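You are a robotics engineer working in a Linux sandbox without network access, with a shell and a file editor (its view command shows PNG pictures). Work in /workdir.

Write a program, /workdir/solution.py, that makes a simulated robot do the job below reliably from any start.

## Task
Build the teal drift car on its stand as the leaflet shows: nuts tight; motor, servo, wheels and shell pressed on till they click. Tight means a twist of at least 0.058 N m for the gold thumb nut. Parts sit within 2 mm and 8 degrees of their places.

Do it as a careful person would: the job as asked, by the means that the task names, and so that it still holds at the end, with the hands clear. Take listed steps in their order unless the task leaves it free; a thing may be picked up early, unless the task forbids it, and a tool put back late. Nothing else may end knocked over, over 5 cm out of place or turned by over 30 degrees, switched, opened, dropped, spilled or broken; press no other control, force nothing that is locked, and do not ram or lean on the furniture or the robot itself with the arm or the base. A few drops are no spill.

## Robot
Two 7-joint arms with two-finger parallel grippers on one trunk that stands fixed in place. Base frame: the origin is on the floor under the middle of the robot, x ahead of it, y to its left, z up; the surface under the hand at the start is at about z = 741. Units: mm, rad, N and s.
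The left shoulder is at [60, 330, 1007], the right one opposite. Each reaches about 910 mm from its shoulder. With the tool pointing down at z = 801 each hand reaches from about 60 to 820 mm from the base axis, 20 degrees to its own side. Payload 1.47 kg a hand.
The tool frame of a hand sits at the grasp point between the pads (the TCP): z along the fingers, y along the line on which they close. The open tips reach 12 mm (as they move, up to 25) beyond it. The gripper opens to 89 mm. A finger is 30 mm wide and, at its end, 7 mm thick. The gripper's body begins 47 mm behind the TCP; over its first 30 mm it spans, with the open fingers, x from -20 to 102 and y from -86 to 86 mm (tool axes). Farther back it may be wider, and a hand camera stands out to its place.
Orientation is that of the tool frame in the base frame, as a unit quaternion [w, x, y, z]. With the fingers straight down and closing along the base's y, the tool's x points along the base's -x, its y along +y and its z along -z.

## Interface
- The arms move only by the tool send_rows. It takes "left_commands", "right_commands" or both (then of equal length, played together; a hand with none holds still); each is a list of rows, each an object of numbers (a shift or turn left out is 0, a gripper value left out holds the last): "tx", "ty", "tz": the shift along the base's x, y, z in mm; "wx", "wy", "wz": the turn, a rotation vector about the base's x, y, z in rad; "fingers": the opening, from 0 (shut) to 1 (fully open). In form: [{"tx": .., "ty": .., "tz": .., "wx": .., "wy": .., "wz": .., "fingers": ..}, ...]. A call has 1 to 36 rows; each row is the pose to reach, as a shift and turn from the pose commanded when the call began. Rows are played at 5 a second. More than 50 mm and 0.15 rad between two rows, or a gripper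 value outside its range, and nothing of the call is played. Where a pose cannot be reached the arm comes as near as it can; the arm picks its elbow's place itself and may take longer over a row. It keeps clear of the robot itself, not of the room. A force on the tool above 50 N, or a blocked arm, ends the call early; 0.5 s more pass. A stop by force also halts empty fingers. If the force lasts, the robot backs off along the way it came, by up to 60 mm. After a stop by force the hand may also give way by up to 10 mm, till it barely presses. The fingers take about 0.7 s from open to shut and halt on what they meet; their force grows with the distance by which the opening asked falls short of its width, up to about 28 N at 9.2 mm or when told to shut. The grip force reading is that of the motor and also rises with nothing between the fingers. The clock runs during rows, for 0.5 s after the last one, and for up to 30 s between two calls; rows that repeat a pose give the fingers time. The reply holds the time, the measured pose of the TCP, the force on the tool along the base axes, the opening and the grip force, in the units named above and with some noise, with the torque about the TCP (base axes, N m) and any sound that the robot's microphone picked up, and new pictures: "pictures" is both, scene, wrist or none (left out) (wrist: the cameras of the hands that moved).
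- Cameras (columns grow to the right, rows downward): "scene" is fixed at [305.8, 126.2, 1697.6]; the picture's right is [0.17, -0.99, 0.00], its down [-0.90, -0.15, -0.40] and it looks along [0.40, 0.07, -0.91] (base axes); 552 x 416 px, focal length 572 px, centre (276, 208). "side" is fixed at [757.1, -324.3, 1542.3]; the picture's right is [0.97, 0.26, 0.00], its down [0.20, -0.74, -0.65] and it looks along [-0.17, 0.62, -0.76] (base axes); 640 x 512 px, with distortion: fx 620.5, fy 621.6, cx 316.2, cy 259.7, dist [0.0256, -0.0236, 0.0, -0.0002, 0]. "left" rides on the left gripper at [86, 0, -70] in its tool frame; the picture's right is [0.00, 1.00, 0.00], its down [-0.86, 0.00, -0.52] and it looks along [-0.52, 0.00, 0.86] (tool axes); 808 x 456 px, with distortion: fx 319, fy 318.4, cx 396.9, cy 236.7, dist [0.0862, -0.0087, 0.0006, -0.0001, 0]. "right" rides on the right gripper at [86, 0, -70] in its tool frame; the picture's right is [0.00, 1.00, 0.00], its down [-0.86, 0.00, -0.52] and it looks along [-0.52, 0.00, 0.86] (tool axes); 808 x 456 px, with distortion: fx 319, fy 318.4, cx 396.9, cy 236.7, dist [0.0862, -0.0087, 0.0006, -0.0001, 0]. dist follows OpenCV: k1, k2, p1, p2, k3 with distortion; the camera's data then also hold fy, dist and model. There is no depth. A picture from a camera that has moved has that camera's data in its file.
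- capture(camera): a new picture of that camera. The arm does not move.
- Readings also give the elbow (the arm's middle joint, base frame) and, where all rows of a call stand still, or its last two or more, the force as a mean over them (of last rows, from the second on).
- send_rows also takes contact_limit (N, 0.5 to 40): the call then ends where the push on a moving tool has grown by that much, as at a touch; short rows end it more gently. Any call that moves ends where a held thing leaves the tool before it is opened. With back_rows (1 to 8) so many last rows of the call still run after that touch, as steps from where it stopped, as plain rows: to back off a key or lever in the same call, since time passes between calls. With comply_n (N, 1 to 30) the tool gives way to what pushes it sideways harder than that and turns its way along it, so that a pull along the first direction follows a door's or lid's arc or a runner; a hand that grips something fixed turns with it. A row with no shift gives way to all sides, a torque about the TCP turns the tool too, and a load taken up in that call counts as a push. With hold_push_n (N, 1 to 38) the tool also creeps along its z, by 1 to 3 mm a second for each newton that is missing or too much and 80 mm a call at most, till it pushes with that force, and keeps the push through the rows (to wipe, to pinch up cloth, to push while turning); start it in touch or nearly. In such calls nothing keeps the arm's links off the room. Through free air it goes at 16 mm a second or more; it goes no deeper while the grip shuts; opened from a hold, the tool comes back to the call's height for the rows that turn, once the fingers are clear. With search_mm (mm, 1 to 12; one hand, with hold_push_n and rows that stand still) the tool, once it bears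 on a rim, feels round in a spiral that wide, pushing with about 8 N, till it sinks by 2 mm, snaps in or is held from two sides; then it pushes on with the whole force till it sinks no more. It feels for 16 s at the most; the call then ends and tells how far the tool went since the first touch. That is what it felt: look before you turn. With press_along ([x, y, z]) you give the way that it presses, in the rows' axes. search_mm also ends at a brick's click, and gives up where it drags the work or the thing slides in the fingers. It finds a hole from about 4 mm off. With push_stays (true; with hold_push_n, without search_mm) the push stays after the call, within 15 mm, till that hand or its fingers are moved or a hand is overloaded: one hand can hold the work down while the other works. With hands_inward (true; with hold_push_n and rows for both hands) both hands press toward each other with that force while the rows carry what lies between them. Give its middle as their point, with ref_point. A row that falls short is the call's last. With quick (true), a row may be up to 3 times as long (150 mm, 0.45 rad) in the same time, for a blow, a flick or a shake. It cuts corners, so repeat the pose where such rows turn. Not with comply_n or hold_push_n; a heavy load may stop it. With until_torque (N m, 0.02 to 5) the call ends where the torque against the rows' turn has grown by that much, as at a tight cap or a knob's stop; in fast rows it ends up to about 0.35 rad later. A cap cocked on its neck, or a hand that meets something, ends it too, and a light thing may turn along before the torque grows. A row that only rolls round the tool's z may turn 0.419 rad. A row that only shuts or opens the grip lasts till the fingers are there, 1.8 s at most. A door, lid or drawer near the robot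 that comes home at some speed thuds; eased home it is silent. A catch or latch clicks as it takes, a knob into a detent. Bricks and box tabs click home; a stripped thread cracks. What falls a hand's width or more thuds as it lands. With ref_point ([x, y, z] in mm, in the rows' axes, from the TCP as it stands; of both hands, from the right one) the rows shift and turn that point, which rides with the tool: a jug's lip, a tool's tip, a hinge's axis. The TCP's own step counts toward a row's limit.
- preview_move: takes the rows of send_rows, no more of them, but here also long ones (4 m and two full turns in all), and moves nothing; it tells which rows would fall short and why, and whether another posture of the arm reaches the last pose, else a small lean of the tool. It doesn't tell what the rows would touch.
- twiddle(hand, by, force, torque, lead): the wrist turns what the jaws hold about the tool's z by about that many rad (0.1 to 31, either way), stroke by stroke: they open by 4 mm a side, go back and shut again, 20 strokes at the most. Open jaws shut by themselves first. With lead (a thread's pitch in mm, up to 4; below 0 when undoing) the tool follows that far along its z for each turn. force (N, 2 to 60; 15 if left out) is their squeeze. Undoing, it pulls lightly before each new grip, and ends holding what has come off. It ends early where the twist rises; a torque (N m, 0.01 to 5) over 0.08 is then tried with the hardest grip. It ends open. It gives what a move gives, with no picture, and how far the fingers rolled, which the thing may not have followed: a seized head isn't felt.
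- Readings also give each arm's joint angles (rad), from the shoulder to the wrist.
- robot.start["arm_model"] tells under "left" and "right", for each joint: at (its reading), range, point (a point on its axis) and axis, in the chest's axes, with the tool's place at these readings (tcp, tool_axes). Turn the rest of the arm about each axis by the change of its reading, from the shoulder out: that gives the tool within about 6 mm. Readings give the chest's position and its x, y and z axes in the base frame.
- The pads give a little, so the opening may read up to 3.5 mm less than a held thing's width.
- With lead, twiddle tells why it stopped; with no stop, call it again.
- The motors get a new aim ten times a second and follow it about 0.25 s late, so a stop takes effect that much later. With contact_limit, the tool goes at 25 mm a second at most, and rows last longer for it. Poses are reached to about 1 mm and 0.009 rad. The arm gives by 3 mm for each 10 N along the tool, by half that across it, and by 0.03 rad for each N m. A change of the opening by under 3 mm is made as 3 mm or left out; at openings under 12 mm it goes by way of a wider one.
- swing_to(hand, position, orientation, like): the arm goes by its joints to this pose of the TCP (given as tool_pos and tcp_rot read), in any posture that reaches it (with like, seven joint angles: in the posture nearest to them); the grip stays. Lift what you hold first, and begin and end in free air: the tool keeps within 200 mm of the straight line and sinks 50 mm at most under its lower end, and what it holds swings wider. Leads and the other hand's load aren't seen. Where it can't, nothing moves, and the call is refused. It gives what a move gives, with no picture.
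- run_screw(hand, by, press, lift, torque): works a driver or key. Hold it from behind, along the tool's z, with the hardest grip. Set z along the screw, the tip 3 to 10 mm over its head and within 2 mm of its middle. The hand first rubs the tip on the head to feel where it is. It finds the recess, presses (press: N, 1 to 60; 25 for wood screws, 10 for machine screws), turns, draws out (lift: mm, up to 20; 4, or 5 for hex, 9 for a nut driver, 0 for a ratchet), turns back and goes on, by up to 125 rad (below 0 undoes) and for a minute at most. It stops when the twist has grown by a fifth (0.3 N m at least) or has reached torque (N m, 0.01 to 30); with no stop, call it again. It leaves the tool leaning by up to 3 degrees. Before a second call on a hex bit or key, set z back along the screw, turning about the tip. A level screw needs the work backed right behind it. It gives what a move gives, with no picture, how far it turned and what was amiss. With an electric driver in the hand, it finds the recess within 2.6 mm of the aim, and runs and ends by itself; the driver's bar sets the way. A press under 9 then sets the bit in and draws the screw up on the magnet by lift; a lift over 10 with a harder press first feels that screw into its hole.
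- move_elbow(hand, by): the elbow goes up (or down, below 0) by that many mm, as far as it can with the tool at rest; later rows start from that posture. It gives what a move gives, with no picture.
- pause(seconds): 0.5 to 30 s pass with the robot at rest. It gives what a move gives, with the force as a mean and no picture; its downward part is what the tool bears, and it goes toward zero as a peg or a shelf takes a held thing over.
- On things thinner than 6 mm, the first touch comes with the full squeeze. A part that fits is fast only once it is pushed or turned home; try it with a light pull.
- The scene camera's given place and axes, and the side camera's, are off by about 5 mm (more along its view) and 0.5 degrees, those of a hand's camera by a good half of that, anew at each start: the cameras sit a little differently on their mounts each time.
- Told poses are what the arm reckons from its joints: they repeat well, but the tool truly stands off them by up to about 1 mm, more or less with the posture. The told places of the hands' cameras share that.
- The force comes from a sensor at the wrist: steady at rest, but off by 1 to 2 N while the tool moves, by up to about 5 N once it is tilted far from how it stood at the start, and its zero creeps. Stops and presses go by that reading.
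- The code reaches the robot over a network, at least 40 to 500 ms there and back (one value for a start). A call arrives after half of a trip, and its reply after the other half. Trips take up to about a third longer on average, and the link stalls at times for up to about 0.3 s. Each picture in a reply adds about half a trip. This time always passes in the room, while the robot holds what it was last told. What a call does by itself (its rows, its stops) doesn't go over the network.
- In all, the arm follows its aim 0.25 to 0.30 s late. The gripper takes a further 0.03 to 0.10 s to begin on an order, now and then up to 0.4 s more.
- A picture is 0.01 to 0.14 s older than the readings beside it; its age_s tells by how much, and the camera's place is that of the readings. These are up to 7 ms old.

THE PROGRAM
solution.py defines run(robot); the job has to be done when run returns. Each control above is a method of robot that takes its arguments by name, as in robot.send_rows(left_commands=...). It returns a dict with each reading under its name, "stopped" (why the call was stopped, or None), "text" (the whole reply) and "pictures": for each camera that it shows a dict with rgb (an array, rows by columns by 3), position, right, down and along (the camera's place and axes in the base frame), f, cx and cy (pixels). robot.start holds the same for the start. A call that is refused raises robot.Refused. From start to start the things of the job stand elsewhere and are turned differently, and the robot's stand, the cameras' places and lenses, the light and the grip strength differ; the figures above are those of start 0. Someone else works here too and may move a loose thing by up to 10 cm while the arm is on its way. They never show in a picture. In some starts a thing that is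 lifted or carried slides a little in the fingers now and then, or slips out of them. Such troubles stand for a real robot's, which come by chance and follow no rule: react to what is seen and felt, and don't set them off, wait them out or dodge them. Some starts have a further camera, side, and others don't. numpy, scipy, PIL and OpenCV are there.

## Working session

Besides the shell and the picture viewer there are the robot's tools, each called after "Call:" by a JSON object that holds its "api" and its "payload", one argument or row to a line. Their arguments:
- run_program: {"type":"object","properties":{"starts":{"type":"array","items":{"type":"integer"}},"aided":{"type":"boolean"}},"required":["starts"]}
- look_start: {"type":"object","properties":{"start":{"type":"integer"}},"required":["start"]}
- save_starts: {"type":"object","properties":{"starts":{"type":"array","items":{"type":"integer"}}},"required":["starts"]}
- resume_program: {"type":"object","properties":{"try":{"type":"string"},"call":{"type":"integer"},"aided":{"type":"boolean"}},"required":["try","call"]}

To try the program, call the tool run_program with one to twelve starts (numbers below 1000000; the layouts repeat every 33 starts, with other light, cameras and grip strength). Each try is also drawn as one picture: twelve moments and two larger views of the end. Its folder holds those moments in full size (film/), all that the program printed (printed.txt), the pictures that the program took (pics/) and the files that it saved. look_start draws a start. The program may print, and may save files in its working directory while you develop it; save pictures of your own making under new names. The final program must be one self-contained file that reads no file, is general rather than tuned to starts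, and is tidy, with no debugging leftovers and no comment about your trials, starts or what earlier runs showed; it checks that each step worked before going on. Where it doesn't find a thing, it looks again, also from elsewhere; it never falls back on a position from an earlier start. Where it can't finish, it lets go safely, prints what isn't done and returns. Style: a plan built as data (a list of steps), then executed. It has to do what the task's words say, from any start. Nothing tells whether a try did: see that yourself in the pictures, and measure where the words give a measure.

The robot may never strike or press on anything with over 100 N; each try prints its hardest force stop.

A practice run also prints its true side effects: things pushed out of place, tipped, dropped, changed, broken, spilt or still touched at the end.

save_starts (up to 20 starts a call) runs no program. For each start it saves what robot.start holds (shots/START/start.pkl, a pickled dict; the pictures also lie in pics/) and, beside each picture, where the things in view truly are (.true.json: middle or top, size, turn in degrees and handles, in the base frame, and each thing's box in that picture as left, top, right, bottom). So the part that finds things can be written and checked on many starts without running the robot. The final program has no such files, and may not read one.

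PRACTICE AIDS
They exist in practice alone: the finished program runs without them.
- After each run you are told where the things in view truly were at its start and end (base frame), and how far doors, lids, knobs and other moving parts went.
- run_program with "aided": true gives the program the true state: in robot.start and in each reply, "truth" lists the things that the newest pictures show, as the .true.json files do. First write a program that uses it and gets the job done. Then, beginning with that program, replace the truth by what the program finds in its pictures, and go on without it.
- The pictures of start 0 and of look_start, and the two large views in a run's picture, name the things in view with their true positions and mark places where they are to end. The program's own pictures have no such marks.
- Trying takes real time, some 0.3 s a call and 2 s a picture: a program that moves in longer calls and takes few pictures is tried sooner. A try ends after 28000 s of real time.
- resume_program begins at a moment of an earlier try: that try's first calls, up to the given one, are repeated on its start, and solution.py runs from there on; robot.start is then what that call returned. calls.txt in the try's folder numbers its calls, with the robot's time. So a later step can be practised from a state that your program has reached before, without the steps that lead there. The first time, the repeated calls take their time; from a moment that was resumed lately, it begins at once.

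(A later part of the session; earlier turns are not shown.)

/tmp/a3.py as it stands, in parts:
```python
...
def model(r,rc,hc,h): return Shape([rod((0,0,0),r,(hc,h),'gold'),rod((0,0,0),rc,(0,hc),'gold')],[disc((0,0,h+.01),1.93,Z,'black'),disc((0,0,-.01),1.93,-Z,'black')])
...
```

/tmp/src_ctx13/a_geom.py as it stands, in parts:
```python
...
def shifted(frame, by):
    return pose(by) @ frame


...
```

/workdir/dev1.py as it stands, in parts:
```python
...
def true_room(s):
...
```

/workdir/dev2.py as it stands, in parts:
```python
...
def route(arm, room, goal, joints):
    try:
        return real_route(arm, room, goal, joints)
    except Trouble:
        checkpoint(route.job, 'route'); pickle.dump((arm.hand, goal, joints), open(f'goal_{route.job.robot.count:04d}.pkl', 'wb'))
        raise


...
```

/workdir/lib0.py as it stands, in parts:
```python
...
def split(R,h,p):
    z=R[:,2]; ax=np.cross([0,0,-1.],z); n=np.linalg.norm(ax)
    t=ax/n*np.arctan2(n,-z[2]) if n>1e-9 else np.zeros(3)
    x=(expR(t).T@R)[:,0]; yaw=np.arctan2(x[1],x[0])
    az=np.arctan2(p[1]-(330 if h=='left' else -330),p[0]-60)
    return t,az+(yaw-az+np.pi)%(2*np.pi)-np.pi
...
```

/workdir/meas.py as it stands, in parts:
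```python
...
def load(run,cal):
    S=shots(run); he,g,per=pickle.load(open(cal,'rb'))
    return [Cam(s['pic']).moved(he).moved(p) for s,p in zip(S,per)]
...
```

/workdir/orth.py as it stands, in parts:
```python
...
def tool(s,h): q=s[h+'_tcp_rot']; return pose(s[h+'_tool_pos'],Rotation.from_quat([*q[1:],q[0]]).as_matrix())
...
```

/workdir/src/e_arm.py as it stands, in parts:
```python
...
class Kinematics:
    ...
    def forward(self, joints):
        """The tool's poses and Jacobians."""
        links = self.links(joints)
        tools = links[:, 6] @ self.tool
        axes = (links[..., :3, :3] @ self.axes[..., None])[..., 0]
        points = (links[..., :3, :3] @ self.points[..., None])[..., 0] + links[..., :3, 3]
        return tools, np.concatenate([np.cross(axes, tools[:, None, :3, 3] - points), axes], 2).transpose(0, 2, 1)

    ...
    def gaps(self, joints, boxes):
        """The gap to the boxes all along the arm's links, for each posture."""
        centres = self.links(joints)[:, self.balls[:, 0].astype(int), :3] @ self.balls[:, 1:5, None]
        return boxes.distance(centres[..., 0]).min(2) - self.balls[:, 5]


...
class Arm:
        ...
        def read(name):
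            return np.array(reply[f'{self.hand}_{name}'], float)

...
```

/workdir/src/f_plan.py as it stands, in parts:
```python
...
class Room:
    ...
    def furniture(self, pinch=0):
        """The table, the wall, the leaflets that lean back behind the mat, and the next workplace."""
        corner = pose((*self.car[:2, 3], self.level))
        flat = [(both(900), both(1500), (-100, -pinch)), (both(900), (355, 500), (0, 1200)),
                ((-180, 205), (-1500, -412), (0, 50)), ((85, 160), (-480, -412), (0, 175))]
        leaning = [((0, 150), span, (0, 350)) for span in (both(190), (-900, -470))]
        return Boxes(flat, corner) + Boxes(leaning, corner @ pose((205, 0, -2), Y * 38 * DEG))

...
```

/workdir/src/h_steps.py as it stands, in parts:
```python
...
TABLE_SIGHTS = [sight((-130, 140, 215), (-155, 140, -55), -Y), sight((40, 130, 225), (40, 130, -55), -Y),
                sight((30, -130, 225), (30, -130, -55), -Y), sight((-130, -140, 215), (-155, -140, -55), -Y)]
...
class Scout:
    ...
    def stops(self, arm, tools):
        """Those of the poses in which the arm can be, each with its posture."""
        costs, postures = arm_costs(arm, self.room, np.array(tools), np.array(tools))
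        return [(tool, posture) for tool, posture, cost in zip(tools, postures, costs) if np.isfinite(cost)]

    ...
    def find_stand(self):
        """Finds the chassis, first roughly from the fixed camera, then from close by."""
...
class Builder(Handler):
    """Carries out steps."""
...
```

View /workdir/runs/048_start260/film.png

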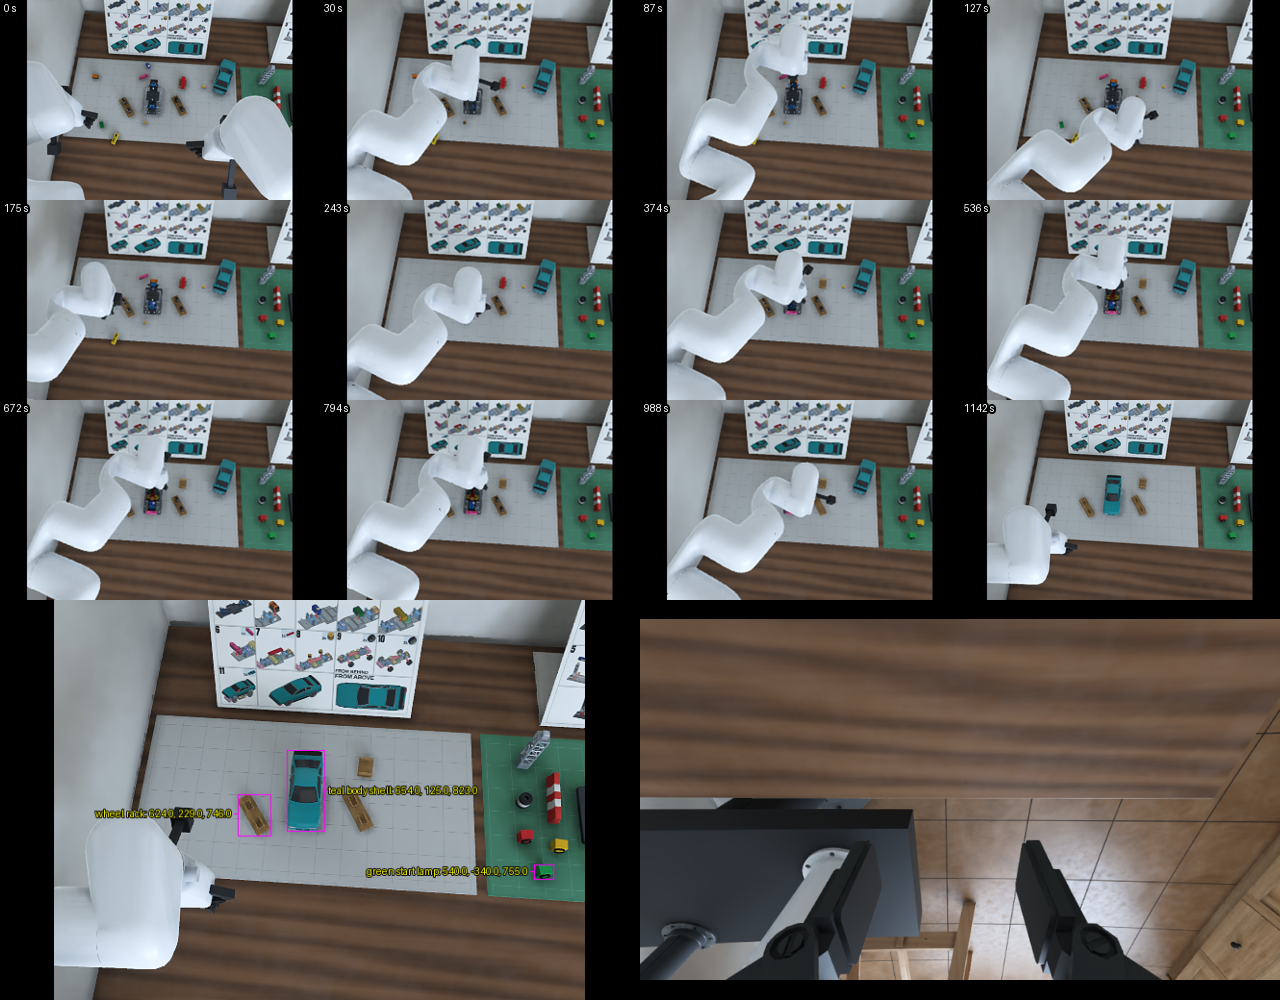

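```bash
cd /workdir; cat dev0.py dev1.py dev2.py exp.py build.sh final.sh t_gap.py sim.py; ls runs/048_start260/pics | head -40
```

```text
# ---- development layer
import pickle, time, os, sys, traceback
np.set_printoptions(precision=2, suppress=True, linewidth=220)


CAP = 3600


class Spy:
    step = 0

    def __init__(self, robot):
        self.real, self.log, self.count, self.truth = robot, [], 0, robot.start.get('truth')
        self.start, self.Refused = robot.start, robot.Refused
        self.time, self.last = robot.start['time_s'], robot.start; self.t0 = self.time

    def __getattr__(self, name):
        def call(**kw):
            if self.time - self.t0 > CAP: raise SystemError('time cap')
            reply = getattr(self.real, name)(**kw)
            self.count += 1
            self.log.append((name, kw, {k: v for k, v in reply.items() if k != 'pictures'}))
            if reply.get('truth'):
                self.truth = reply['truth']
            if 'left_tool_pos' in reply:
                self.last, self.time = reply, reply['time_s']
            if reply.get('heard'): note('   HEARD', reply['heard'])
            return reply
        return call

    def save(self):
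        pickle.dump(self.log, open('log.pkl', 'wb'))


def truth_things(T):
    K={'controller':CONTROLLER,'battery':BATTERY,'bumper':BUMPER,'deck':DECK,'motor':MOTOR,'servo':SERVO,'nut':NUT,'rack':RACK,'kit wheel':WHEEL,'shell':SHELL}
    out=[];car=None
    for t in T:
        c=np.array(t['centre'],float); yaw=t['yaw']*DEG; z=t['foot_top_z'][0]
        if 'chassis' in t['name']: car=pose((c[0],c[1],z)); continue
        k=next((v for n,v in K.items() if n in t['name']),None)
        if k is None or k is RACK or 'start' in t['name'] or 'rest' in t['name']: continue
        if k in (DECK,SHELL,RACK): yaw+=np.pi/2
        f=pose((c[0],c[1],z),Z*yaw)
        if k is MOTOR: f=f@pose((-2.2,0,0))
        if k is WHEEL: f=pose(c,rot(Z*yaw)@rot(-X*np.pi/2))
        out.append(Thing(k,f))
        if k is DECK: out.append(Thing(REST,shifted(f,-11.05*Z)))
    for sg in (1,-1):
        w=[t for t in out if t.kind is WHEEL and t.frame[1,2]*sg>0]
        if len(w)==2: out.append(Thing(RACK,pose((w[0].frame[:3,3]+w[1].frame[:3,3])/2-16*Z,Z*heading(w[0].frame[:3,0]))))
    return car,out


def true_room(s):
    import glob, json
    T=[]
    for f in glob.glob(f'/workdir/shots/{s%33}/pics/*.true.json'):
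        for t in json.load(open(f))['things']:
            if not any(u['centre']==t['centre'] for u in T): T.append(t)
    CARS={9:(655,125),17:(655,125),18:(655,175),21:(655,125),22:(655,125),24:(655,125),27:(655,125),31:(655,175)}
    car,th=truth_things(T)
    if car is None: car=pose((*CARS[s%33],797))
    room=Room(car); room.things=th
    return room


def start_number():
    return int(os.getcwd().split('start')[-1].split('_')[0])


def fmt(frame):
    return f'{frame[:3,3]} {rotvec(frame)/DEG}'


def keep(view, tag, **extra):
    keep.n = getattr(keep, 'n', 0) + 1
    pickle.dump(dict(rgb=view.rgb, told=view.told, frame=view.frame, tool=view.tool, focal=view.focal, centre=view.centre, dist=view.dist, tag=tag, **extra), open(f'view{keep.n:03d}.pkl', 'wb'))




def note(*words):
    text = ' '.join(f'{w:.2f}' if isinstance(w, (float, np.floating)) else str(w) for w in words)
    spy = getattr(note, 'spy', None)
    if spy is None: return
    with open('notes.txt', 'a') as f: f.write(f'[{spy.count} {spy.time:.0f}s] {text}\n')


def note_stock(job, views):
    for v in views: keep(v, 'survey', level=job.room.level, car=job.room.car, width=job.left.width)
    note('stock', ' '.join(f'{t.kind.name[:5]}({t.middle[0]:.0f},{t.middle[1]:.0f},{t.middle[2]:.0f}{"" if t.frame[2,2]>.9 or t.support else " TIPPED"})' for t in job.room.things if not t.seat and (not job.fallen or t.kind in job.fallen)), 'MISSING', [k.name for k, n in STOCK.items() if job.room.count(k) < n])


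def note_take(job, st):
    g = st.grasp; loc = (st.grip.face.mean(0) - g[:3, 3]) @ g[:3, :3]
    note(f' take {st.thing.kind.name} {st.arm.hand} at {st.thing.middle} cost {st.cost:.1f} axis {st.grip.axis} off {-loc[0]:.0f} depth {tip_depth(st.grip.width)-loc[2]:.1f} tilt {np.degrees(np.arccos(min(1,-st.path[0][2,2]))):.0f} open +{st.opening-st.grip.width:.0f}')


def all_kinds(): return {k.name: k for k in list(globals().values()) if isinstance(k, Kind)}


def checkpoint(job, tag):
    spy = job.robot; th = job.room.things
    st = dict(car=job.room.car, level=job.room.level, fallen=[k.name for k in job.fallen], step=getattr(spy, 'step', 0), model=spy.start['arm_model'], count=spy.count,
              things=[dict(kind=t.kind.name, frame=t.frame, held=t.held, support=th.index(t.support) if t.support in th else None, grip=next((k for k, g in enumerate(t.kind.grips) if g is t.grip), None),
                           seat=next((k for k, s in enumerate(PLAN) if s.seat is t.seat), None)) for t in th],
              arms={a.hand: dict(mount=a.mount, calibrated=a.calibrated, bias=a.bias, aim=a.aim, opening=a.opening, zero=a.zero, sounds=list(a.sounds), load=th.index(a.load) if a.load else None) for a in job.arms})
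    pickle.dump(st, open(f'state_{spy.count:04d}_{tag}.pkl', 'wb'))


def restore(robot, path):
    st = pickle.load(open(path, 'rb'))
    robot.start = dict(robot.start, arm_model=st['model']); robot.count = st['count']
    robot.start['chest position'] = [0, 0, 1007]
    job = Builder(robot); kinds = all_kinds()
    job.room = Room(st['car']); job.room.level = st['level']; job.fallen = {kinds[n] for n in st['fallen']}
    th = job.room.things = [Thing(kinds[d['kind']], d['frame'], held=d['held'], grip=None if d['grip'] is None else kinds[d['kind']].grips[d['grip']], seat=None if d['seat'] is None else PLAN[d['seat']].seat) for d in st['things']]
    for t, d in zip(th, st['things']): t.support = None if d['support'] is None else th[d['support']]
    for a in job.arms:
        d = st['arms'][a.hand]
        for k, v in d.items(): setattr(a, k, v)
        a.load = None if d['load'] is None else th[d['load']]
        a.take_readings(robot.start)
    return job, st['step']


real_run, real_carry = run, Builder.carry_out


real_route = route


def route(arm, room, goal, joints):
    try:
        return real_route(arm, room, goal, joints)
    except Trouble:
        checkpoint(route.job, 'route'); pickle.dump((arm.hand, goal, joints), open(f'goal_{route.job.robot.count:04d}.pkl', 'wb'))
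        raise


def dev_carry(self, step, *a, **k):
    self.robot.step = next(k for k, s in enumerate(PLAN) if s is step)
    note('==', step.text); route.job = self
    if self.room: checkpoint(self, f'step{self.robot.step}')
    return real_carry(self, step, *a, **k)


Builder.carry_out = dev_carry


def run(robot):
    robot = note.spy = Spy(robot); t0 = time.time()
    try:
        globals().get('experiment', real_run)(robot)
    except Exception:
        traceback.print_exc(file=sys.stdout); note(traceback.format_exc())
    note('END cpu', time.process_time(), 'wall', time.time() - t0, 'MB', __import__('resource').getrusage(0).ru_maxrss // 1024)
    robot.save()


def experiment(robot):
    job = Builder(robot)
    for step in PLAN[:2]:
        print(step.text, job.carry_out(step))
    job.withdraw()
#!/bin/bash
# build.sh [dev files...] -> solution.py
cd /workdir; cat src/*.py "$@" > solution.py
#!/bin/bash
cd /workdir; cat src/*.py | grep -v '# DEV$' > solution.py
import sys
exec(open('sim.py').read().split("if __name__")[0])
res=[]
for f in sorted(_g.glob(sys.argv[1]+'/log.pkl')):
    s=int(f.split('start')[-1].split('/')[0]); job=setup(s%33); F=job.room.furniture()
    L=pickle.load(open(f,'rb')); R=[(i+1,n,r) for i,(n,kw,r) in enumerate(L) if 'left_tool_pos' in r]
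    for arm in job.arms:
        J=np.array([r[arm.hand+'_joint angles'] for _,_,r in R]); g=arm.model.gaps(J,F).min(1)
        for k,(i,n,r) in enumerate(R):
            if 'leant' in r['text'] and arm.hand=='left': print('  LEANT',f.split('/')[1],i,n,round(g[k],1),J[k])
        g[:2]=99; k=g.argmin(); res.append((round(g[k],1),f.split('/')[1],arm.hand,R[k][0],R[k][1],round(abs(J[:,6]).max(),2)))
for r in sorted(res)[:14]: print(*r)
exec(open('off.py').read())
def setup(s):
    class R: start=pickle.load(open(f'/workdir/shots/{s%100}/start.pkl','rb'))
    job=Builder(R); job.room=true_room(s%100)
    if s>=100:
        d=np.r_[[(705,125),(655,225),(705,175)][s//100-1]-job.room.car[:2,3],0]
        job.room.car=shifted(job.room.car,d)
        for t in job.room.things: t.frame=shifted(t.frame,d)
    return job
def describe(take):
    g=take.grasp; grip=take.grip; loc=(grip.face.mean(0)-g[:3,3])@g[:3,:3]
    til=lambda T:np.degrees(np.arccos(min(1,-T[2,2])))
    return f"{take.arm.hand[0]}{take.cost:.1f}(ax{grip.axis} o{-loc[0]:.0f} d{tip_depth(grip.width)-loc[2]:.1f} t{til(take.path[0]):.0f})"
def play(job,steps=PLAN,verbose=False):
    room=job.room; out=[]
    def take(st):
        job.got=st
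        if st.cost>4.3 or verbose: out.append('take '+describe(st))
        return True
    def relocate(t,l):
        k=t.thing.kind; r=max(k.rests,key=lambda r:r[2,:3]@l.frame[2,:3]); p=apply(l.frame,k.middle); fall=apply(l.frame,k.shape.corners)[:,2].min()-room.surface(p)
        lean=np.degrees(np.arccos(min(1,r[2,:3]@l.frame[2,:3])))
        if k is WHEEL and lean>5 and abs(l.frame[2,2])>.4: r=UPRIGHT if l.frame[2,2]>0 else OVER
        out.append(f'{t.thing.middle[:2].round()} reloc {describe(t)} -> {l.frame[:2,3].round()} {l.cost:.1f}'+(f' up{r[2,:3].round()} lean {lean:.0f} fall {fall:.0f} t{np.degrees(np.arccos(-l.path[0][2,2])):.0f}' if l.settles else ''))
        p[2]=room.surface(p); t.thing.frame=laid(k,r,p,0.3) if l.settles else l.frame; t.thing.support=None
    job.take,job.relocate,job.shove=take,relocate,lambda st: out.append('SHOVE')
    for step in steps:
        seat=step.seat; n=len(out); t0=time.time()
        try: job.fetch(seat); th=job.got.thing
        except Trouble as e:
            th=next((t for t in room.things if t.kind is seat.kind and not t.seat),None); out.append(f'**FAIL {e} {th and th.middle.round()}')
        if len(out)>n: out.insert(n,'| '+seat.kind.name[:5]); out.append(f'{time.time()-t0:.0f}s')
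        if th:
            th.frame=room.car@seat.frame; th.seat=seat
            if step.after is Builder.press_home:
                o=press_stances(job.left,room,th,step.point)
                if not o or o[0].cost>2.5: out.append(f'| PRESS {seat.kind.name} '+(f'{o[0].cost:.1f} tilt {np.degrees(np.arccos(min(1,-o[0].path[0][2,2]))):.0f}' if o else '**FAIL'))
            if step.after is Builder.screw_down:
                o=screw_stances(job.left,room,th,seat)
                if not o or o[0][2]-o[0][1]<1 or o[0][0].cost>2: out.append('| SCREW '+(f'{o[0][0].cost:.1f} {o[0][1]:.1f} {o[0][2]:.1f}' if o else '**FAIL'))
    return ' '.join(out)
if __name__=='__main__':
  for s in map(int,sys.argv[1:]):
    t0=time.time(); job=setup(s); print('start',s,job.room.car[:2,3],play(job),f'[{time.time()-t0:.0f}s]',flush=True)
000_left.json
000_left.png
000_right.json
000_right.png
000_scene.json
000_scene.png
000_side.json
000_side.png
001_scene.json
001_scene.png
013_scene.json
013_scene.png
015_left.json
015_left.png
017_left.json
017_left.png
020_left.json
020_left.png
022_left.json
022_left.png
024_left.json
024_left.png
027_left.json
027_left.png
032_left.json
032_left.png
035_left.json
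035_left.png
046_left.json
046_left.png
048_left.json
048_left.png
058_left.json
058_left.png
061_left.json
061_left.png
077_left.json
077_left.png
080_left.json
080_left.png
```

Call:
{"api": "save_starts", "payload": {
  "starts": [260,227,293,326]
}}

```text
shots/260: start.pkl, pics/000_scene.true.json, pics/000_right.true.json, pics/000_left.true.json, pics/000_side.true.json
shots/227: start.pkl, pics/000_scene.true.json, pics/000_right.true.json, pics/000_left.true.json, pics/000_side.true.json
shots/293: start.pkl, pics/000_scene.true.json, pics/000_right.true.json, pics/000_left.true.json, pics/000_side.true.json
shots/326: start.pkl, pics/000_scene.true.json, pics/000_right.true.json, pics/000_left.true.json, pics/000_side.true.json
```

```bash
cd /workdir; sed -n 420,800p src/h_steps.py
```

```text
        def depth():
            return (arm.tool - goal)[:3, 3] @ out

        arm.tare()
        if not arm.move(shifted(goal, out * (seat.short or -1)), speed=8, contact_limit=3):
            for _ in range(4):
                if depth() < seat.short + 0.5 or arm.force @ out > 0.7 * seat.push:
                    break
                arm.lean(-out * seat.push, goal)
        note('  felt', (arm.tool - goal)[:3, 3], arm.force, arm.sounds)  # DEV
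        return depth()

    def insert(self, seat):
        """Brings the load over its seat by sight and into it by feel. Returns the seat's pose and the tool's there."""
        arm, thing, room = self.left, self.left.load, self.room
        options = seat_stances(arm, room, thing, seat, inv(thing.held)[None], np.zeros(1), thing.grip.width, least=-1)
        if not options:
            self.put_down(arm)
            raise Trouble(f'the {thing.kind.name} sits badly in the fingers')
        stance, way, out = options[0], seat.way(room.car), room.car[:3, :3] @ seat.out
        place = inv(room.car) @ shifted(stance.frame, -out * seat.short)
        self.travel(arm, stance.path[-1], stance.joints)
        for _ in range(2):
            view, held = self.refit_load(arm)
            frame = self.refit_car(view) @ place
            goal = frame @ inv(held)
            arm.move(shifted(goal, way[1]), speed=40)
        thing.held = held
        checkpoint(self, 'over')  # DEV
        doubt = unit(np.cross(out, np.cross(view.eye - frame[:3, 3], out)))
        depths, arm.sounds = [], []
        for along, across in PROBES:
            aim = shifted(goal, along * doubt + across * np.cross(out, doubt))
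            if depths:
                arm.move(shifted(arm.tool, out * (seat.entry + 1.5 - depths[-1])), shifted(aim, way[1]), speed=25)
            depths.append(self.feel(seat, aim, out))
            if min(depths) > seat.entry + 3.5:
                break
            if depths[-1] < seat.caught or depths[-1] < np.median(depths) - 1.6 or arm.clicked:
                return room.car @ place, aim
        arm.move(shifted(arm.tool, out * (seat.entry + 2.5 - depths[-1])), stance.path[-1], speed=40)
        raise Trouble(f'the {thing.kind.name} does not find its seat')

    def inspect(self, thing, proud=0, leeway=1):
        """Checks that a part sits in its seat, or that much above it. One view tells nothing along its line of
        sight; where it leaves doubt, more are taken."""
        kind, room, views = thing.kind, self.room, [self.left.look()]
        for sights in ([], CAR_SIGHTS):
            views += self.look_from(self.left, sights)
            change = self.refit_car(*views) @ inv(room.car)
            frame = change @ thing.frame @ pose(Z * proud)
            screens = [(shape, change @ at) for shape, at in room.screens(thing)]
            found, _ = fit_edges(views, kind.shape, frame, (2, 2, 1.5, 5, 5, 5), screens, (7, 5, 3, 2, 1.5))
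            off, ray = apply(found, kind.middle) - apply(frame, kind.middle), unit(views[0].eye - frame[:3, 3])
            distance, angle = np.linalg.norm(off if sights else np.cross(off, ray)), kind.apart(frame, found)[1]
            shown = evidence(kind, views, found, screens)
            note('  inspect', off, round(distance, 2), round(angle / DEG, 1), _, shown)  # DEV
            keep(views[-1], 'inspect', kind=kind.name, at=found, before=frame)  # DEV
            most_distance, most_angle = leeway * np.array((2.5, 8 * DEG) if sights else (1.5, 6 * DEG))
            if shown > LEAST_EVIDENCE and distance < most_distance and angle < most_angle:
                return
        thing.frame, thing.seat = found, None
        raise Mishap(f'the {kind.name} does not sit right')


# ---------------------------------------------------------------- making parts fast

MOST_PUSH = 32
TWIST = 0.085
THREAD = 0.7
MOST_TURN = 70


class Builder(Handler):
    """Carries out steps."""

    def push_till_click(self, seat, square):
        """Pushes harder and harder till it clicks, then eases off. Returns whether the part stays in.
        A push from the side also holds the car down in its cradle."""
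        arm, way = self.left, -unit(self.room.car[:3, :3] @ seat.out + 0.2 * Z)
        for push in range(8, MOST_PUSH + 1, 4):
            if arm.clicked:
                break
            arm.lean(way * push, square)
            note('  push', push, (arm.tool - square)[:3, 3], arm.force, arm.sounds)  # DEV
        for _ in range(2):
            arm.lean(0 * way, square)
            note('  eased', (arm.tool - square)[:3, 3], arm.force, arm.sounds)  # DEV
        return arm.clicked

    def push_home(self, step, goal):
        """Clicks a part home while the fingers hold it."""
        if not self.push_till_click(step.seat, goal):
            self.left.move(*[shifted(goal, by) for by in step.seat.way(self.room.car)], speed=25)
            raise Trouble(f'the {step.seat.kind.name} does not click')

    def press_home(self, step, thing):
        """Clicks a part home with the shut fingers."""
        arm = self.left
        if arm.clicked:
            return
        options = press_stances(arm, self.room, thing, step.point)
        if not options:
            raise Trouble(f'the {thing.kind.name} cannot be pressed')
        path = options[0].path
        self.set_fingers(arm, 0)
        self.travel(arm, path[-1], options[0].joints)
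        path = self.refit_car(arm.look()) @ inv(self.room.car) @ path
        arm.move(path[1])
        arm.tare()
        arm.move(shifted(path[0], -thing.frame[:3, 2]), speed=8, contact_limit=3)
        note('  touch', (arm.tool - path[0])[:3, 3], arm.force, arm.stopped and 'stop')  # DEV
        clicked = self.push_till_click(step.seat, arm.tool)
        arm.move(*path[1:], speed=40)
        if not clicked:
            self.inspect(thing, step.proud, step.leeway)
            raise Trouble(f'the {thing.kind.name} does not click')

    def screw_down(self, step, thing):
        """Turns a nut, stroke by stroke within the room that the fingers have, till it twice bears the twist."""
        arm, room = self.left, self.room
        options = screw_stances(arm, room, thing, step.seat)
        if not options:
            raise Trouble('the nut cannot be turned')
        stance, low, high = options[0]
        self.set_fingers(arm, stance.opening)
        self.travel(arm, stance.path[-1], stance.joints)
        goal = self.refit_car(arm.look()) @ inv(room.car) @ stance.path[0]
        note('  rolls', low, high, fmt(stance.grasp))  # DEV
        checkpoint(self, 'screw')  # DEV
        arm.tare()
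        if not arm.move(goal, speed=25, contact_limit=5):
            raise Trouble('the hand met something')
        borne = 0
        for _ in range(int(MOST_TURN / max(high - low, 0.3))):
            overrun = rotvec(inv(goal) @ arm.aim)[2] > high + 0.2
            for roll in (0, low) if overrun else (low,):
                arm.follow(arm.line(arm.aim, goal @ pose(turn=Z * roll), 100, 0.4))
            borne = borne + 1 if arm.twiddle(high - low, TWIST, THREAD) else 0
            note('  stroke', (arm.tool - goal)[:3, 3], self.robot.last['text'].split('fingers rolled')[-1].replace('\n', ' '), arm.sounds)  # DEV
            if borne == 2 or arm.width < NUT.grips[0].width:
                break
        arm.move(shifted(arm.aim, 35 * Z), speed=40)
        if borne < 2:
            self.inspect(thing, step.proud / 2, 2)
            raise Trouble('the nut does not come tight')
        self.inspect(thing)

    def put_on(self, step):
        """Fetches a part, sets it on its seat and lets go of it."""
        arm, seat = self.left, step.seat
        if not arm.load:
            self.fetch(seat)
        thing = arm.load
        frame, goal = self.insert(seat)
        if step.held:
            step.held(self, step, goal)
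        else:
            arm.lean(0 * Z, goal)
        self.let_go(arm, 5)
        thing.seat, thing.frame = seat, frame
        arm.move(shifted(arm.aim, 20 * seat.out), shifted(arm.aim, 20 * seat.out * [1, 1, 0] + 35 * Z), speed=40)
        self.inspect(thing, step.proud, step.leeway)
        return thing

    def seated(self, step):
        """The part that is on the step's seat, if any; one that was given up for lost may turn out to sit there."""
        room, seat = self.room, step.seat
        for thing, share in itertools.product(() if step.held else room.loose(seat.kind), (0, 0.5, 1)):
            distance, angle = seat.kind.apart(thing.frame, room.car @ seat.frame @ pose(share * step.proud * Z))
            if distance < 1.9 * step.leeway and angle < 7 * DEG * step.leeway:
                thing.seat, thing.frame = seat, room.car @ seat.frame
        return next((thing for thing in room.things if thing.seat is seat), None)

    def recover(self):
        """Gets the hands clear after some trouble, and finds out where everything is now."""
        for arm in self.arms:
            self.rise(arm)
        if self.right.load:
            self.put_down(self.right)
        self.park(self.right)
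        if not self.left.load:
            self.take_stock()

    def carry_out(self, step, attempts=8):
        """Does a step and returns whether it worked. After trouble, or a fit that came to nothing, it starts anew."""
        self.left.sounds = []
        for attempt in range(attempts):
            try:
                if not self.room or not self.room.things:
                    self.find_stand()
                elif attempt:
                    self.recover()
                if attempt and attempt % 2 == 0 and self.left.load:
                    self.put_down(self.left)
                thing = self.seated(step) or self.put_on(step)
                if step.after:
                    step.after(self, step, thing)
                return True
            except (Trouble, ValueError, cv2.error) as trouble:
                print(f'{step.text}: {trouble}')
                if isinstance(trouble, Mishap):
                    self.fallen.add(step.seat.kind)
                note('TROUBLE', trouble)  # DEV
        return False

    def withdraw(self, attempts=3):
        """Lays down what is still held and takes the hands clear."""
        for arm, _ in itertools.product(self.arms if self.room else (), range(attempts)):
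            try:
                self.rise(arm)
                if arm.load:
                    self.put_down(arm)
                self.park(arm)
            except Trouble as trouble:
                print(f'withdrawing: {trouble}')


# ---------------------------------------------------------------- the plan

@dataclass
class Step:
    """A step of the leaflet: where its part goes, and what makes it fast while `held` or `after` letting go.
    Till then it stands `proud` of its seat; `point` is where to press it, `leeway` how loosely it may sit."""
    text: str
    seat: Seat
    held: object = None
    after: object = None
    proud: float = 0
    point: tuple = (0, 0, 0)
    leeway: float = 1


def across_car(x):
    return pose((x, 0, FLOOR), -Z * np.pi / 2)


PLAN = [
    Step('press the motor in', Seat(MOTOR, across_car(62.47), 3.5, 2.7),
         after=Builder.press_home, proud=1.4, point=(0, 0, 15.85)),
    Step('press the servo in', Seat(SERVO, across_car(-32.07), 3.5, 2.7),
         after=Builder.press_home, proud=1.4, point=(2, 0, 14.27)),
    Step('set the speed controller in', Seat(CONTROLLER, across_car(12.9), 3.5, 2)),
    Step('set the battery in', Seat(BATTERY, across_car(-5.6), 3.5, 2)),
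    Step('set the bumper on its pins', Seat(BUMPER, across_car(-67.55), 11, 5, push=6)),
    Step('set the top deck on its studs', Seat(DECK, pose((np.mean(STUDS), 0, SHOULDER)), 10, 7.3, short=6, grips=2,
                                               pitches=range(-35, 36, 5), offsets=range(-8, 9, 2), push=3)),
    *[Step(f'tighten the {end} nut', Seat(NUT, pose((x, 0, 15.2)), 8.2, 6.2, push=3),
           after=Builder.screw_down, proud=4.1) for end, x in zip(('front', 'rear'), STUDS)],
    *[Step(f'press the {end} {side} wheel on',
           Seat(WHEEL, pose((x, s * 26, AXLE_Z), -s * X * np.pi / 2), 6, 3.4, out=s * Y, pitches=range(-130, 131, 10),
                offsets=(0, -4, 4, -8, 8, -12, 12), push=7),
           after=Builder.press_home, proud=1, point=(0, 0, 4.25), leeway=2)
      for side, s in (('right', 1), ('left', -1)) for end, x in zip(('front', 'rear'), AXLES)],
    Step('press the shell on', Seat(SHELL, pose((-2.1, 0, 4)), 14, 6, offsets=(0, -8, 8)),
         held=Builder.push_home, leeway=2)]


def run(robot):
    builder, left_to_do = Builder(robot), list(PLAN)
    while left_to_do and builder.carry_out(left_to_do[0]):
        left_to_do.pop(0)
    builder.withdraw()
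    for step in left_to_do:
        print(f'not done: {step.text}')
```

```bash
cd /workdir; cat off.py; cat > t_start.py <<'E'
import sys
exec(open('sim.py').read().split("if __name__")[0])
rows=[]
for d in sorted(_g.glob('shots/*/start.pkl'), key=lambda f:int(f.split('/')[1])):
    s=int(d.split('/')[1])
    class R: start=pickle.load(open(d,'rb'))
    job=Builder(R); job.room=true_room(s%33); job.room.things=[]
    a=job.left; F=job.room.furniture()
    g=a.model.gaps(a.joints[None],F)[0]
    print(s,s%33,job.room.car[:2,3],a.tool[:3,3],a.joints,'gap',g.min().round(1),'ball',g.argmin(),R.start['left_elbow'])
E
python3 t_start.py
```

```text
exec(open('dv.py').read())
for _f in ('dev0.py','dev1.py'): exec(open(_f).read())
exec(open('dev2.py').read().split('real_run, real_carry')[0])
def offline(path):
    d=os.path.dirname(path); n=int(os.path.basename(path).split('_')[1]); L=log(d)
    s=int(d.split('start')[-1])
    first=pickle.load(open(sorted(_g.glob(d+'/state_*'))[0],'rb'))
    off=0 if not os.path.exists(d+'/offset') else int(open(d+'/offset').read())
    last=next(r[2] for r in L[:n-off][::-1] if 'left_tool_pos' in r[2])
    class R: start=last; Refused=KeyError
    return restore(R(),path)
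import json
from PIL import Image
def picviews(d,cam='left'):
    V=[]
    for f in sorted(_g.glob(d+f'/pics/*_{cam}.json')):
        j=json.load(open(f)); j['rgb']=np.array(Image.open(f[:-5]+'.png')); v=View(j); v.tool=v.told@inv(CAMERA); v.file=f; V.append(v)
    return V
def fingered(v,w=88.8):
    v.screens=[(Shape([block(*span,'black') for span in hand_spans(w,w)[:10]],spacing=50),v.tool)]; return v
0 0 [656. 175.] [ 478.8  378.5 1074.1] [-1.92 -1.07  1.02  1.85  0.91  1.88  2.25] gap 101.7 ball 43 [187.1, 117.0, 1170.9]
1 1 [655. 125.] [ 396.   239.5 1072.2] [ 0.22 -0.44  0.03  2.17  0.02  1.42 -2.89] gap 12.0 ball 19 [-16.9, 345.0, 1294.0]
2 2 [655. 175.] [ 420.1  429.7 1032.1] [-0.68 -0.38  0.35  2.21  0.13  1.3   2.75] gap 32.4 ball 39 [22.0, 276.0, 1296.9]
3 3 [655. 125.] [ 448.   261.2 1039.5] [ 0.29 -0.29 -0.1   2.13 -0.03  1.3  -2.94] gap 12.3 ball 19 [29.1, 343.9, 1303.0]
4 4 [655. 125.] [ 411.   212.9 1042.9] [ 0.34 -0.37 -0.01  2.19 -0.01  1.32 -2.81] gap 9.3 ball 19 [6.0, 350.0, 1298.9]
5 5 [706. 175.] [ 455.4  374.9 1035. ] [-0.41 -0.28  0.26  2.13  0.07  1.29  2.96] gap 70.5 ball 39 [35.1, 303.8, 1302.2]
6 6 [655. 125.] [ 405.5  221.9 1051.4] [ 0.32 -0.4  -0.02  2.19 -0.01  1.35 -2.83] gap 7.1 ball 19 [-2.2, 351.0, 1297.0]
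7 7 [655. 125.] [ 403.5  348.9 1083.5] [-1.09 -0.68  0.72  2.12  0.43  1.57  2.65] gap 70.6 ball 3 [19.9, 177.9, 1259.9]
8 8 [656. 125.] [ 407.8  217.9 1032.3] [ 0.29 -0.38  0.01  2.23  0.01  1.29 -2.84] gap 11.7 ball 19 [2.0, 347.1, 1298.1]
9 9 [655. 125.] [ 415.3  203.7 1104.4] [ 0.36 -0.33 -0.02  1.98 -0.01  1.49 -2.79] gap 12.3 ball 19 [16.9, 347.1, 1300.9]
10 10 [655. 125.] [ 381.3  262.5 1079.8] [ 0.14 -0.51  0.05  2.19  0.02  1.46 -2.96] gap 15.4 ball 19 [-37.0, 341.0, 1288.2]
11 11 [655. 125.] [ 401.2  230.5 1120.1] [ 0.3  -0.4  -0.01  1.99 -0.    1.55 -2.85] gap 8.7 ball 19 [-2.0, 350.0, 1297.9]
12 12 [705. 225.] [ 414.5  345.1 1078.4] [ 0.91 -0.59 -0.69  2.11 -0.37  1.51 -2.82] gap 9.4 ball 19 [5.0, 454.1, 1272.0]
13 13 [655. 125.] [ 410.1  214.3 1039.3] [ 0.33 -0.37 -0.01  2.2  -0.    1.31 -2.82] gap 9.8 ball 19 [5.0, 348.9, 1298.9]
14 14 [655. 125.] [ 402.2  228.9 1044.6] [ 0.29 -0.41 -0.    2.22 -0.    1.33 -2.85] gap 7.9 ball 19 [-7.0, 350.0, 1296.1]
15 15 [656. 125.] [ 429.7  246.8 1054.2] [ 0.32 -0.34 -0.08  2.13 -0.03  1.35 -2.89] gap 7.6 ball 19 [14.8, 350.0, 1301.2]
16 16 [656. 175.] [ 347.   349.4 1114.7] [-0.84 -0.74  0.47  2.15  0.31  1.67  2.69] gap 105.0 ball 3 [-32.1, 192.1, 1253.9]
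17 17 [655. 125.] [ 419.2  195.5 1100. ] [ 0.44 -0.32 -0.07  1.98 -0.02  1.48 -2.76] gap 9.4 ball 19 [24.1, 351.1, 1302.0]
18 18 [655. 175.] [ 399.6  354.  1131.5] [-0.86 -0.55  0.55  1.98  0.27  1.64  2.78] gap 106.1 ball 3 [6.9, 226.0, 1281.0]
19 19 [655. 125.] [ 400.4  231.9 1110.8] [ 0.29 -0.41 -0.01  2.03 -0.    1.52 -2.86] gap 7.9 ball 19 [-5.1, 350.0, 1297.1]
20 20 [656. 125.] [ 392.6  361.7 1097. ] [-1.   -0.64  0.62  2.1   0.35  1.58  2.67] gap 57.7 ball 39 [9.0, 195.2, 1267.0]
21 21 [655. 125.] [ 408.1  217.9 1078.9] [ 0.35 -0.38 -0.03  2.1  -0.01  1.43 -2.82] gap 7.1 ball 19 [4.0, 352.0, 1297.9]
22 22 [655. 125.] [ 408.1  218.4 1126.8] [ 0.34 -0.36 -0.02  1.94 -0.01  1.56 -2.82] gap 9.6 ball 19 [10.0, 349.0, 1299.9]
23 23 [655. 125.] [ 387.3  254.5 1098. ] [ 0.21 -0.47  0.01  2.12  0.    1.5  -2.92] gap 9.2 ball 19 [-25.2, 348.0, 1292.0]
24 24 [655. 125.] [ 436.5  308.6 1133.4] [-1.07 -0.53  0.8   1.87  0.38  1.66  2.83] gap 69.3 ball 3 [37.1, 208.9, 1277.9]
25 25 [706. 225.] [ 476.   336.8 1060.2] [-1.03 -0.35  0.85  1.99  0.27  1.39  2.89] gap 163.1 ball 39 [58.1, 250.0, 1294.0]
26 26 [656. 125.] [ 468.5  330.6 1118.6] [-1.12 -0.4   0.88  1.83  0.31  1.57  2.86] gap 72.3 ball 3 [60.0, 237.1, 1290.0]
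27 27 [655. 125.] [ 387.7  251.9 1059.9] [ 0.21 -0.48  0.02  2.23  0.01  1.4  -2.92] gap 8.7 ball 19 [-27.9, 348.1, 1290.8]
28 28 [656. 125.] [ 394.9  241.3 1133.8] [ 0.28 -0.42 -0.02  1.97 -0.01  1.59 -2.88] gap 6.9 ball 19 [-8.0, 351.1, 1296.1]
29 29 [655. 125.] [ 399.4  234.7 1078.5] [ 0.28 -0.43 -0.01  2.13 -0.    1.44 -2.86] gap 7.0 ball 19 [-10.2, 351.2, 1295.9]
30 30 [656. 125.] [ 440.1  302.2 1034.8] [-1.17 -0.68  0.94  2.15  0.54  1.46  2.72] gap 75.9 ball 3 [37.0, 166.1, 1254.1]
31 31 [655. 175.] [ 335.1  202.4 1130. ] [ 0.65 -0.57 -0.14  2.08 -0.08  1.62 -2.62] gap 10.7 ball 19 [-25.9, 404.9, 1282.0]
32 32 [655. 125.] [ 484.   342.1 1072.6] [-1.41 -0.53  1.08  1.91  0.46  1.5   2.71] gap 73.2 ball 39 [85.0, 198.1, 1271.9]
227 29 [655. 125.] [ 403.5  227.  1112.9] [ 0.31 -0.39 -0.02  2.01 -0.    1.52 -2.84] gap 8.0 ball 19 [0.9, 350.1, 1298.1]
260 29 [655. 125.] [ 462.   330.1 1059.2] [ 1.88  0.57 -2.17  2.02  0.46  1.48  2.72] gap 84.9 ball 39 [60.9, 189.1, 1269.2]
293 29 [655. 125.] [ 453.5  282.4 1033.4] [ 0.3  -0.28 -0.15  2.14 -0.04  1.28 -2.98] gap 8.8 ball 19 [31.9, 346.9, 1303.1]
326 29 [655. 125.] [ 405.5  223.3 1112. ] [ 0.34 -0.38 -0.03  2.   -0.01  1.52 -2.83] gap 7.4 ball 19 [3.0, 351.1, 1298.0]
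```

View /workdir/shots/260/pics/000_side.png

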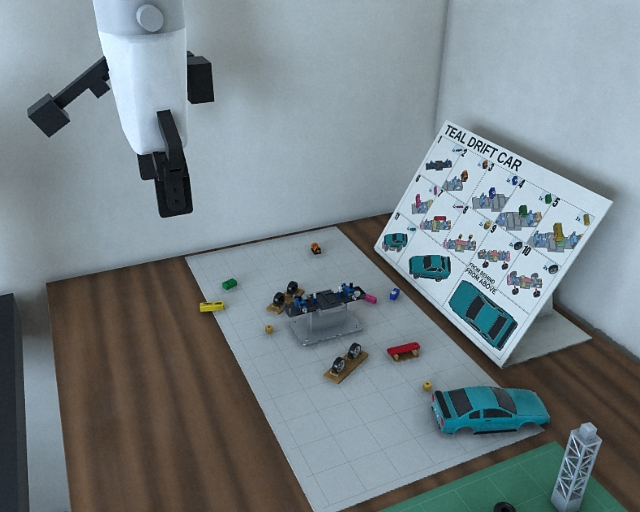

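```bash
cd /workdir; cat > exp.py <<'E'


def experiment(robot):
    job = Builder(robot)
    for k in range(2):
        try:
            job.take_stock = lambda views=None: None
            job.find_stand()
            break
        except Trouble as t:
            print(t)
    for n, kw, r in robot.log:
        if n == 'swing_to': print(kw['hand'], np.array(kw['position']), np.array(kw['like']), '->', np.array(r['left_joint angles']), r['left_tool_pos'], r['left_elbow'], r['stopped'], r['time_s'])
    print(robot.log[2][2]['text'])
E
./build.sh dev0.py dev1.py dev2.py exp.py
cat > t_r0.py <<'E'
import sys
exec(open('sim.py').read().split("if __name__")[0])
s=260
class R: start=pickle.load(open(f'shots/{s}/start.pkl','rb'))
job=Builder(R); job.room=true_room(s%33); job.room.things=[]
a=job.left; F=job.room.furniture()
print(a.model.limits)
st=job.stops(a,[shifted(t,job.room.car[:3,3]) for t in TABLE_SIGHTS])
q=a.joints
for fr,p in route(a,job.room,*st[0]):
    J=np.linspace(q,p,12); g=a.model.gaps(J,F)
    for j,gg,t in zip(J,g,a.model.forward(J)[0]): print(j,gg.min().round(1),gg.argmin(),t[:3,3])
    q=p; print()
E
python3 t_r0.py
```

```text
[[-3.05  3.05]
 [-2.02  2.06]
 [-3.05  3.05]
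 [-0.05  3.16]
 [-3.05  3.05]
 [-1.66  3.11]
 [-3.05  3.05]]
[ 1.88  0.57 -2.17  2.02  0.46  1.48  2.72] 84.9 39 [ 462.1   330.12 1059.6 ]
[ 1.74  0.51 -1.97  2.03  0.42  1.45  2.51] 84.1 39 [ 466.96  331.8  1014.25]
[ 1.6   0.45 -1.77  2.03  0.38  1.42  2.29] 83.6 39 [467.77 329.09 975.09]
[ 1.46  0.39 -1.58  2.04  0.34  1.39  2.07] 84.9 39 [466.48 321.54 943.59]
[ 1.32  0.33 -1.38  2.04  0.3   1.36  1.86] 86.4 3 [464.82 309.47 920.8 ]
[ 1.18  0.27 -1.18  2.05  0.25  1.33  1.64] 76.4 3 [464.08 293.74 907.31]
[ 1.04  0.21 -0.99  2.05  0.21  1.3   1.42] 67.0 3 [464.93 275.54 903.23]
[ 0.9   0.15 -0.79  2.06  0.17  1.28  1.21] 58.4 3 [467.45 256.13 908.15]
[ 0.76  0.09 -0.59  2.06  0.13  1.25  0.99] 50.6 3 [471.13 236.57 921.14]
[ 0.62  0.03 -0.39  2.07  0.08  1.22  0.77] 43.2 19 [475.1  217.55 940.78]
[ 0.48 -0.03 -0.2   2.07  0.04  1.19  0.56] 36.2 8 [478.36 199.27 965.16]
[ 0.34 -0.1   0.    2.07 -0.    1.16  0.34] 30.5 8 [480.  181.5 992. ]

[ 0.34 -0.1   0.    2.07 -0.    1.16  0.34] 30.5 8 [480.  181.5 992. ]
[ 0.32 -0.11  0.    2.13 -0.02  1.08  0.34] 29.6 8 [484.79 191.74 982.64]
[ 0.31 -0.13  0.    2.19 -0.04  1.01  0.34] 28.8 8 [488.59 201.7  973.72]
[ 0.29 -0.15  0.    2.25 -0.06  0.93  0.34] 28.1 8 [491.4  211.27 965.23]
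[ 0.27 -0.17  0.    2.31 -0.08  0.85  0.35] 27.5 8 [493.2  220.38 957.16]
[ 0.26 -0.19  0.    2.36 -0.1   0.77  0.35] 26.3 19 [493.99 228.93 949.5 ]
[ 0.24 -0.21  0.    2.42 -0.12  0.7   0.35] 24.7 19 [493.77 236.84 942.24]
[ 0.22 -0.23  0.    2.48 -0.14  0.62  0.35] 23.3 19 [492.55 244.06 935.37]
[ 0.21 -0.25  0.    2.54 -0.16  0.54  0.35] 22.1 19 [490.32 250.53 928.88]
[ 0.19 -0.27  0.    2.59 -0.19  0.46  0.35] 21.1 19 [487.1  256.2  922.76]
[ 0.17 -0.29  0.    2.65 -0.21  0.38  0.35] 20.3 19 [482.89 261.03 917.02]
[ 0.16 -0.31  0.    2.71 -0.23  0.31  0.36] 19.8 19 [477.71 265.   911.65]
```

Call:
{"api": "run_program", "payload": {
  "starts": [260],
  "aided": true
}}

```text
start 260: the program ran to its end; ended at 26 s after 18 calls; force stops 0; side effects: none; picture: runs/050_start260/film.png
truly, at the start (base frame, mm): green speed controller middle [543.0, 319.0, 747.0], turned -160.0 degrees; yellow battery middle [492.0, 260.0, 747.0], turned -16.0 degrees; pink foam bumper middle [764.0, 173.0, 747.0], turned 118.0 degrees; red top deck middle [743.0, 8.0, 754.0], turned -94.0 degrees; orange kit motor middle [750.0, 373.0, 750.0], turned -95.0 degrees; blue steering servo middle [816.0, 159.0, 749.0], turned -143.0 degrees; gold thumb nut middle [563.0, 151.0, 748.0], turned -36.0 degrees; gold thumb nut middle [733.0, -79.0, 748.0], turned 137.0 degrees; white-spoked kit wheel middle [606.0, 217.0, 758.0], turned 34.0 degrees; white-spoked kit wheel middle [643.0, 242.0, 758.0], turned 34.0 degrees; white-spoked kit wheel middle [627.0, 9.0, 758.0], turned -151.0 degrees; white-spoked kit wheel middle [665.0, 30.0, 758.0], turned -151.0 degrees; teal body shell middle [782.0, -163.0, 764.0], turned 72.0 degrees; wheel rack middle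 [624.0, 229.0, 746.0], turned -56.0 degrees; kit chassis middle [656.0, 125.0, 810.0], turned -90.0 degrees
truly, at the end (base frame, mm): green speed controller middle [543.0, 319.0, 747.0], turned -160.0 degrees; yellow battery middle [492.0, 260.0, 747.0], turned -16.0 degrees; pink foam bumper middle [764.0, 173.0, 747.0], turned 118.0 degrees; red top deck middle [743.0, 8.0, 754.0], turned -94.0 degrees; orange kit motor middle [750.0, 373.0, 750.0], turned -95.0 degrees; blue steering servo middle [816.0, 159.0, 749.0], turned -143.0 degrees; gold thumb nut middle [563.0, 151.0, 748.0], turned -36.0 degrees; gold thumb nut middle [733.0, -79.0, 748.0], turned 137.0 degrees; white-spoked kit wheel middle [606.0, 217.0, 758.0], turned 34.0 degrees; white-spoked kit wheel middle [643.0, 242.0, 758.0], turned 34.0 degrees; white-spoked kit wheel middle [627.0, 9.0, 758.0], turned -151.0 degrees; white-spoked kit wheel middle [665.0, 30.0, 758.0], turned -151.0 degrees; teal body shell middle [782.0, -163.0, 764.0], turned 72.0 degrees; kit chassis middle [656.0, 125.0, 810.0], turned -90.0 degrees; wheel rack middle [624.0, 229.0, 746.0], turned -56.0 degrees; wheel rack middle [645.0, 19.0, 746.0], turned -61.0 degrees
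1 -0.02  0.94  1.18] [433.1, 297.3, 870.5] [88.9, 357.0, 1302.0] stopped (left hand): the arm was blocked (forearm on something outside); the commanded pose is now the measured one 6.0
left [480.  181.5 992. ] [ 0.34 -0.1   0.    2.07 -0.    1.16  0.34] -> [ 0.33 -0.1   0.01  2.08  0.    1.16  0.34] [480.0, 181.1, 992.0] [83.1, 322.0, 1304.1] None 7.9
left [ 400.    275.29 1000.  ] [-0.31 -0.49  0.4   2.37  0.2   1.23 -0.02] -> [-0.32 -0.49  0.41  2.37  0.2   1.23 -0.02] [399.7, 275.1, 999.9] [-25.1, 279.9, 1288.1] None 9.6
left [465.92 265.27 911.65] [-0.18 -0.38  0.4   2.75  0.16  0.31  0.08] -> [-0.19 -0.38  0.41  2.75  0.15  0.31  0.08] [466.2, 265.7, 912.1] [0.1, 297.9, 1297.1] None 11.9
left [645.54 255.14 917.98] [ 0.12  0.19  0.    2.19 -0.27  0.24  0.36] -> [ 0.12  0.19  0.01  2.18 -0.27  0.24  0.36] [645.9, 255.0, 917.6] [166.1, 318.0, 1285.0] None 13.7
left [635.81  -5.18 917.76] [ 0.58  0.44  0.    1.77 -0.58  0.54  1.02] -> [ 0.61  0.44 -0.04  1.76 -0.55  0.54  1.  ] [635.9, -4.3, 918.2] [202.9, 233.0, 1249.1] None 16.3
left [466.2  -14.85 911.81] [ 0.78  0.1   0.    2.2  -0.58  0.59  1.23] -> [ 0.75  0.1   0.03  2.2  -0.59  0.59  1.23] [466.6, -14.2, 911.6] [118.1, 274.0, 1293.1] None 18.5
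left [643.3  113.96 852.09] [ 0.36  0.63  0.    1.5  -0.    1.02  1.93] -> [ 0.37  0.63 -0.02  1.5   0.01  1.02  1.92] [643.9, 114.6, 851.2] [261.1, 252.9, 1213.0] None 20.4
left [643.26 136.09 852.06] [ 0.32  0.6   0.    1.55  0.    1.   -1.25] -> [ 0.28  0.6   0.05  1.55 -0.03  0.99 -1.23] [643.1, 136.5, 851.8] [259.1, 269.0, 1220.1] None 25.7
time_s: 6.0
left_tool_pos: [433.1, 297.3, 870.5]
left_tcp_rot: [-0.003, 0.851, 0.521, -0.072]
left_wrist_force: [0.0, -0.3, 0.0]
left_ft_torque: [0.03, 0.0, 0.0]
left_gripper_width: 88.8
left_grip_force: 0.1
left_joint angles: [0.902, -0.129, -0.846, 2.414, -0.021, 0.935, 1.176]
left_elbow: [88.9, 357.0, 1302.0]
right_tool_pos: [329.4, -540.2, 1019.4]
right_tcp_rot: [-0.001, 1.0, -0.001, 0.001]
right_wrist_force: [0.0, 0.0, 0.0]
right_ft_torque: [0.0, -0.01, 0.0]
right_gripper_width: 88.8
right_grip_force: 0.0
right_joint angles: [-0.635, -0.466, -0.023, 2.334, -0.009, 1.274, -0.651]
right_elbow: [-9.1, -281.0, 1292.0]
the left forearm leant on something, up to 16 N
chest position: [-0.3, -0.3, 1006.9]
chest axes: [[1.0, 0.0001, 0.0002], [-0.0001, 1.0, 0.0004], [-0.0002, -0.0004, 1.0]]
stops so far: 1
stopped (left hand): the arm was blocked (forearm on something outside); the commanded pose is now the measured one
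```

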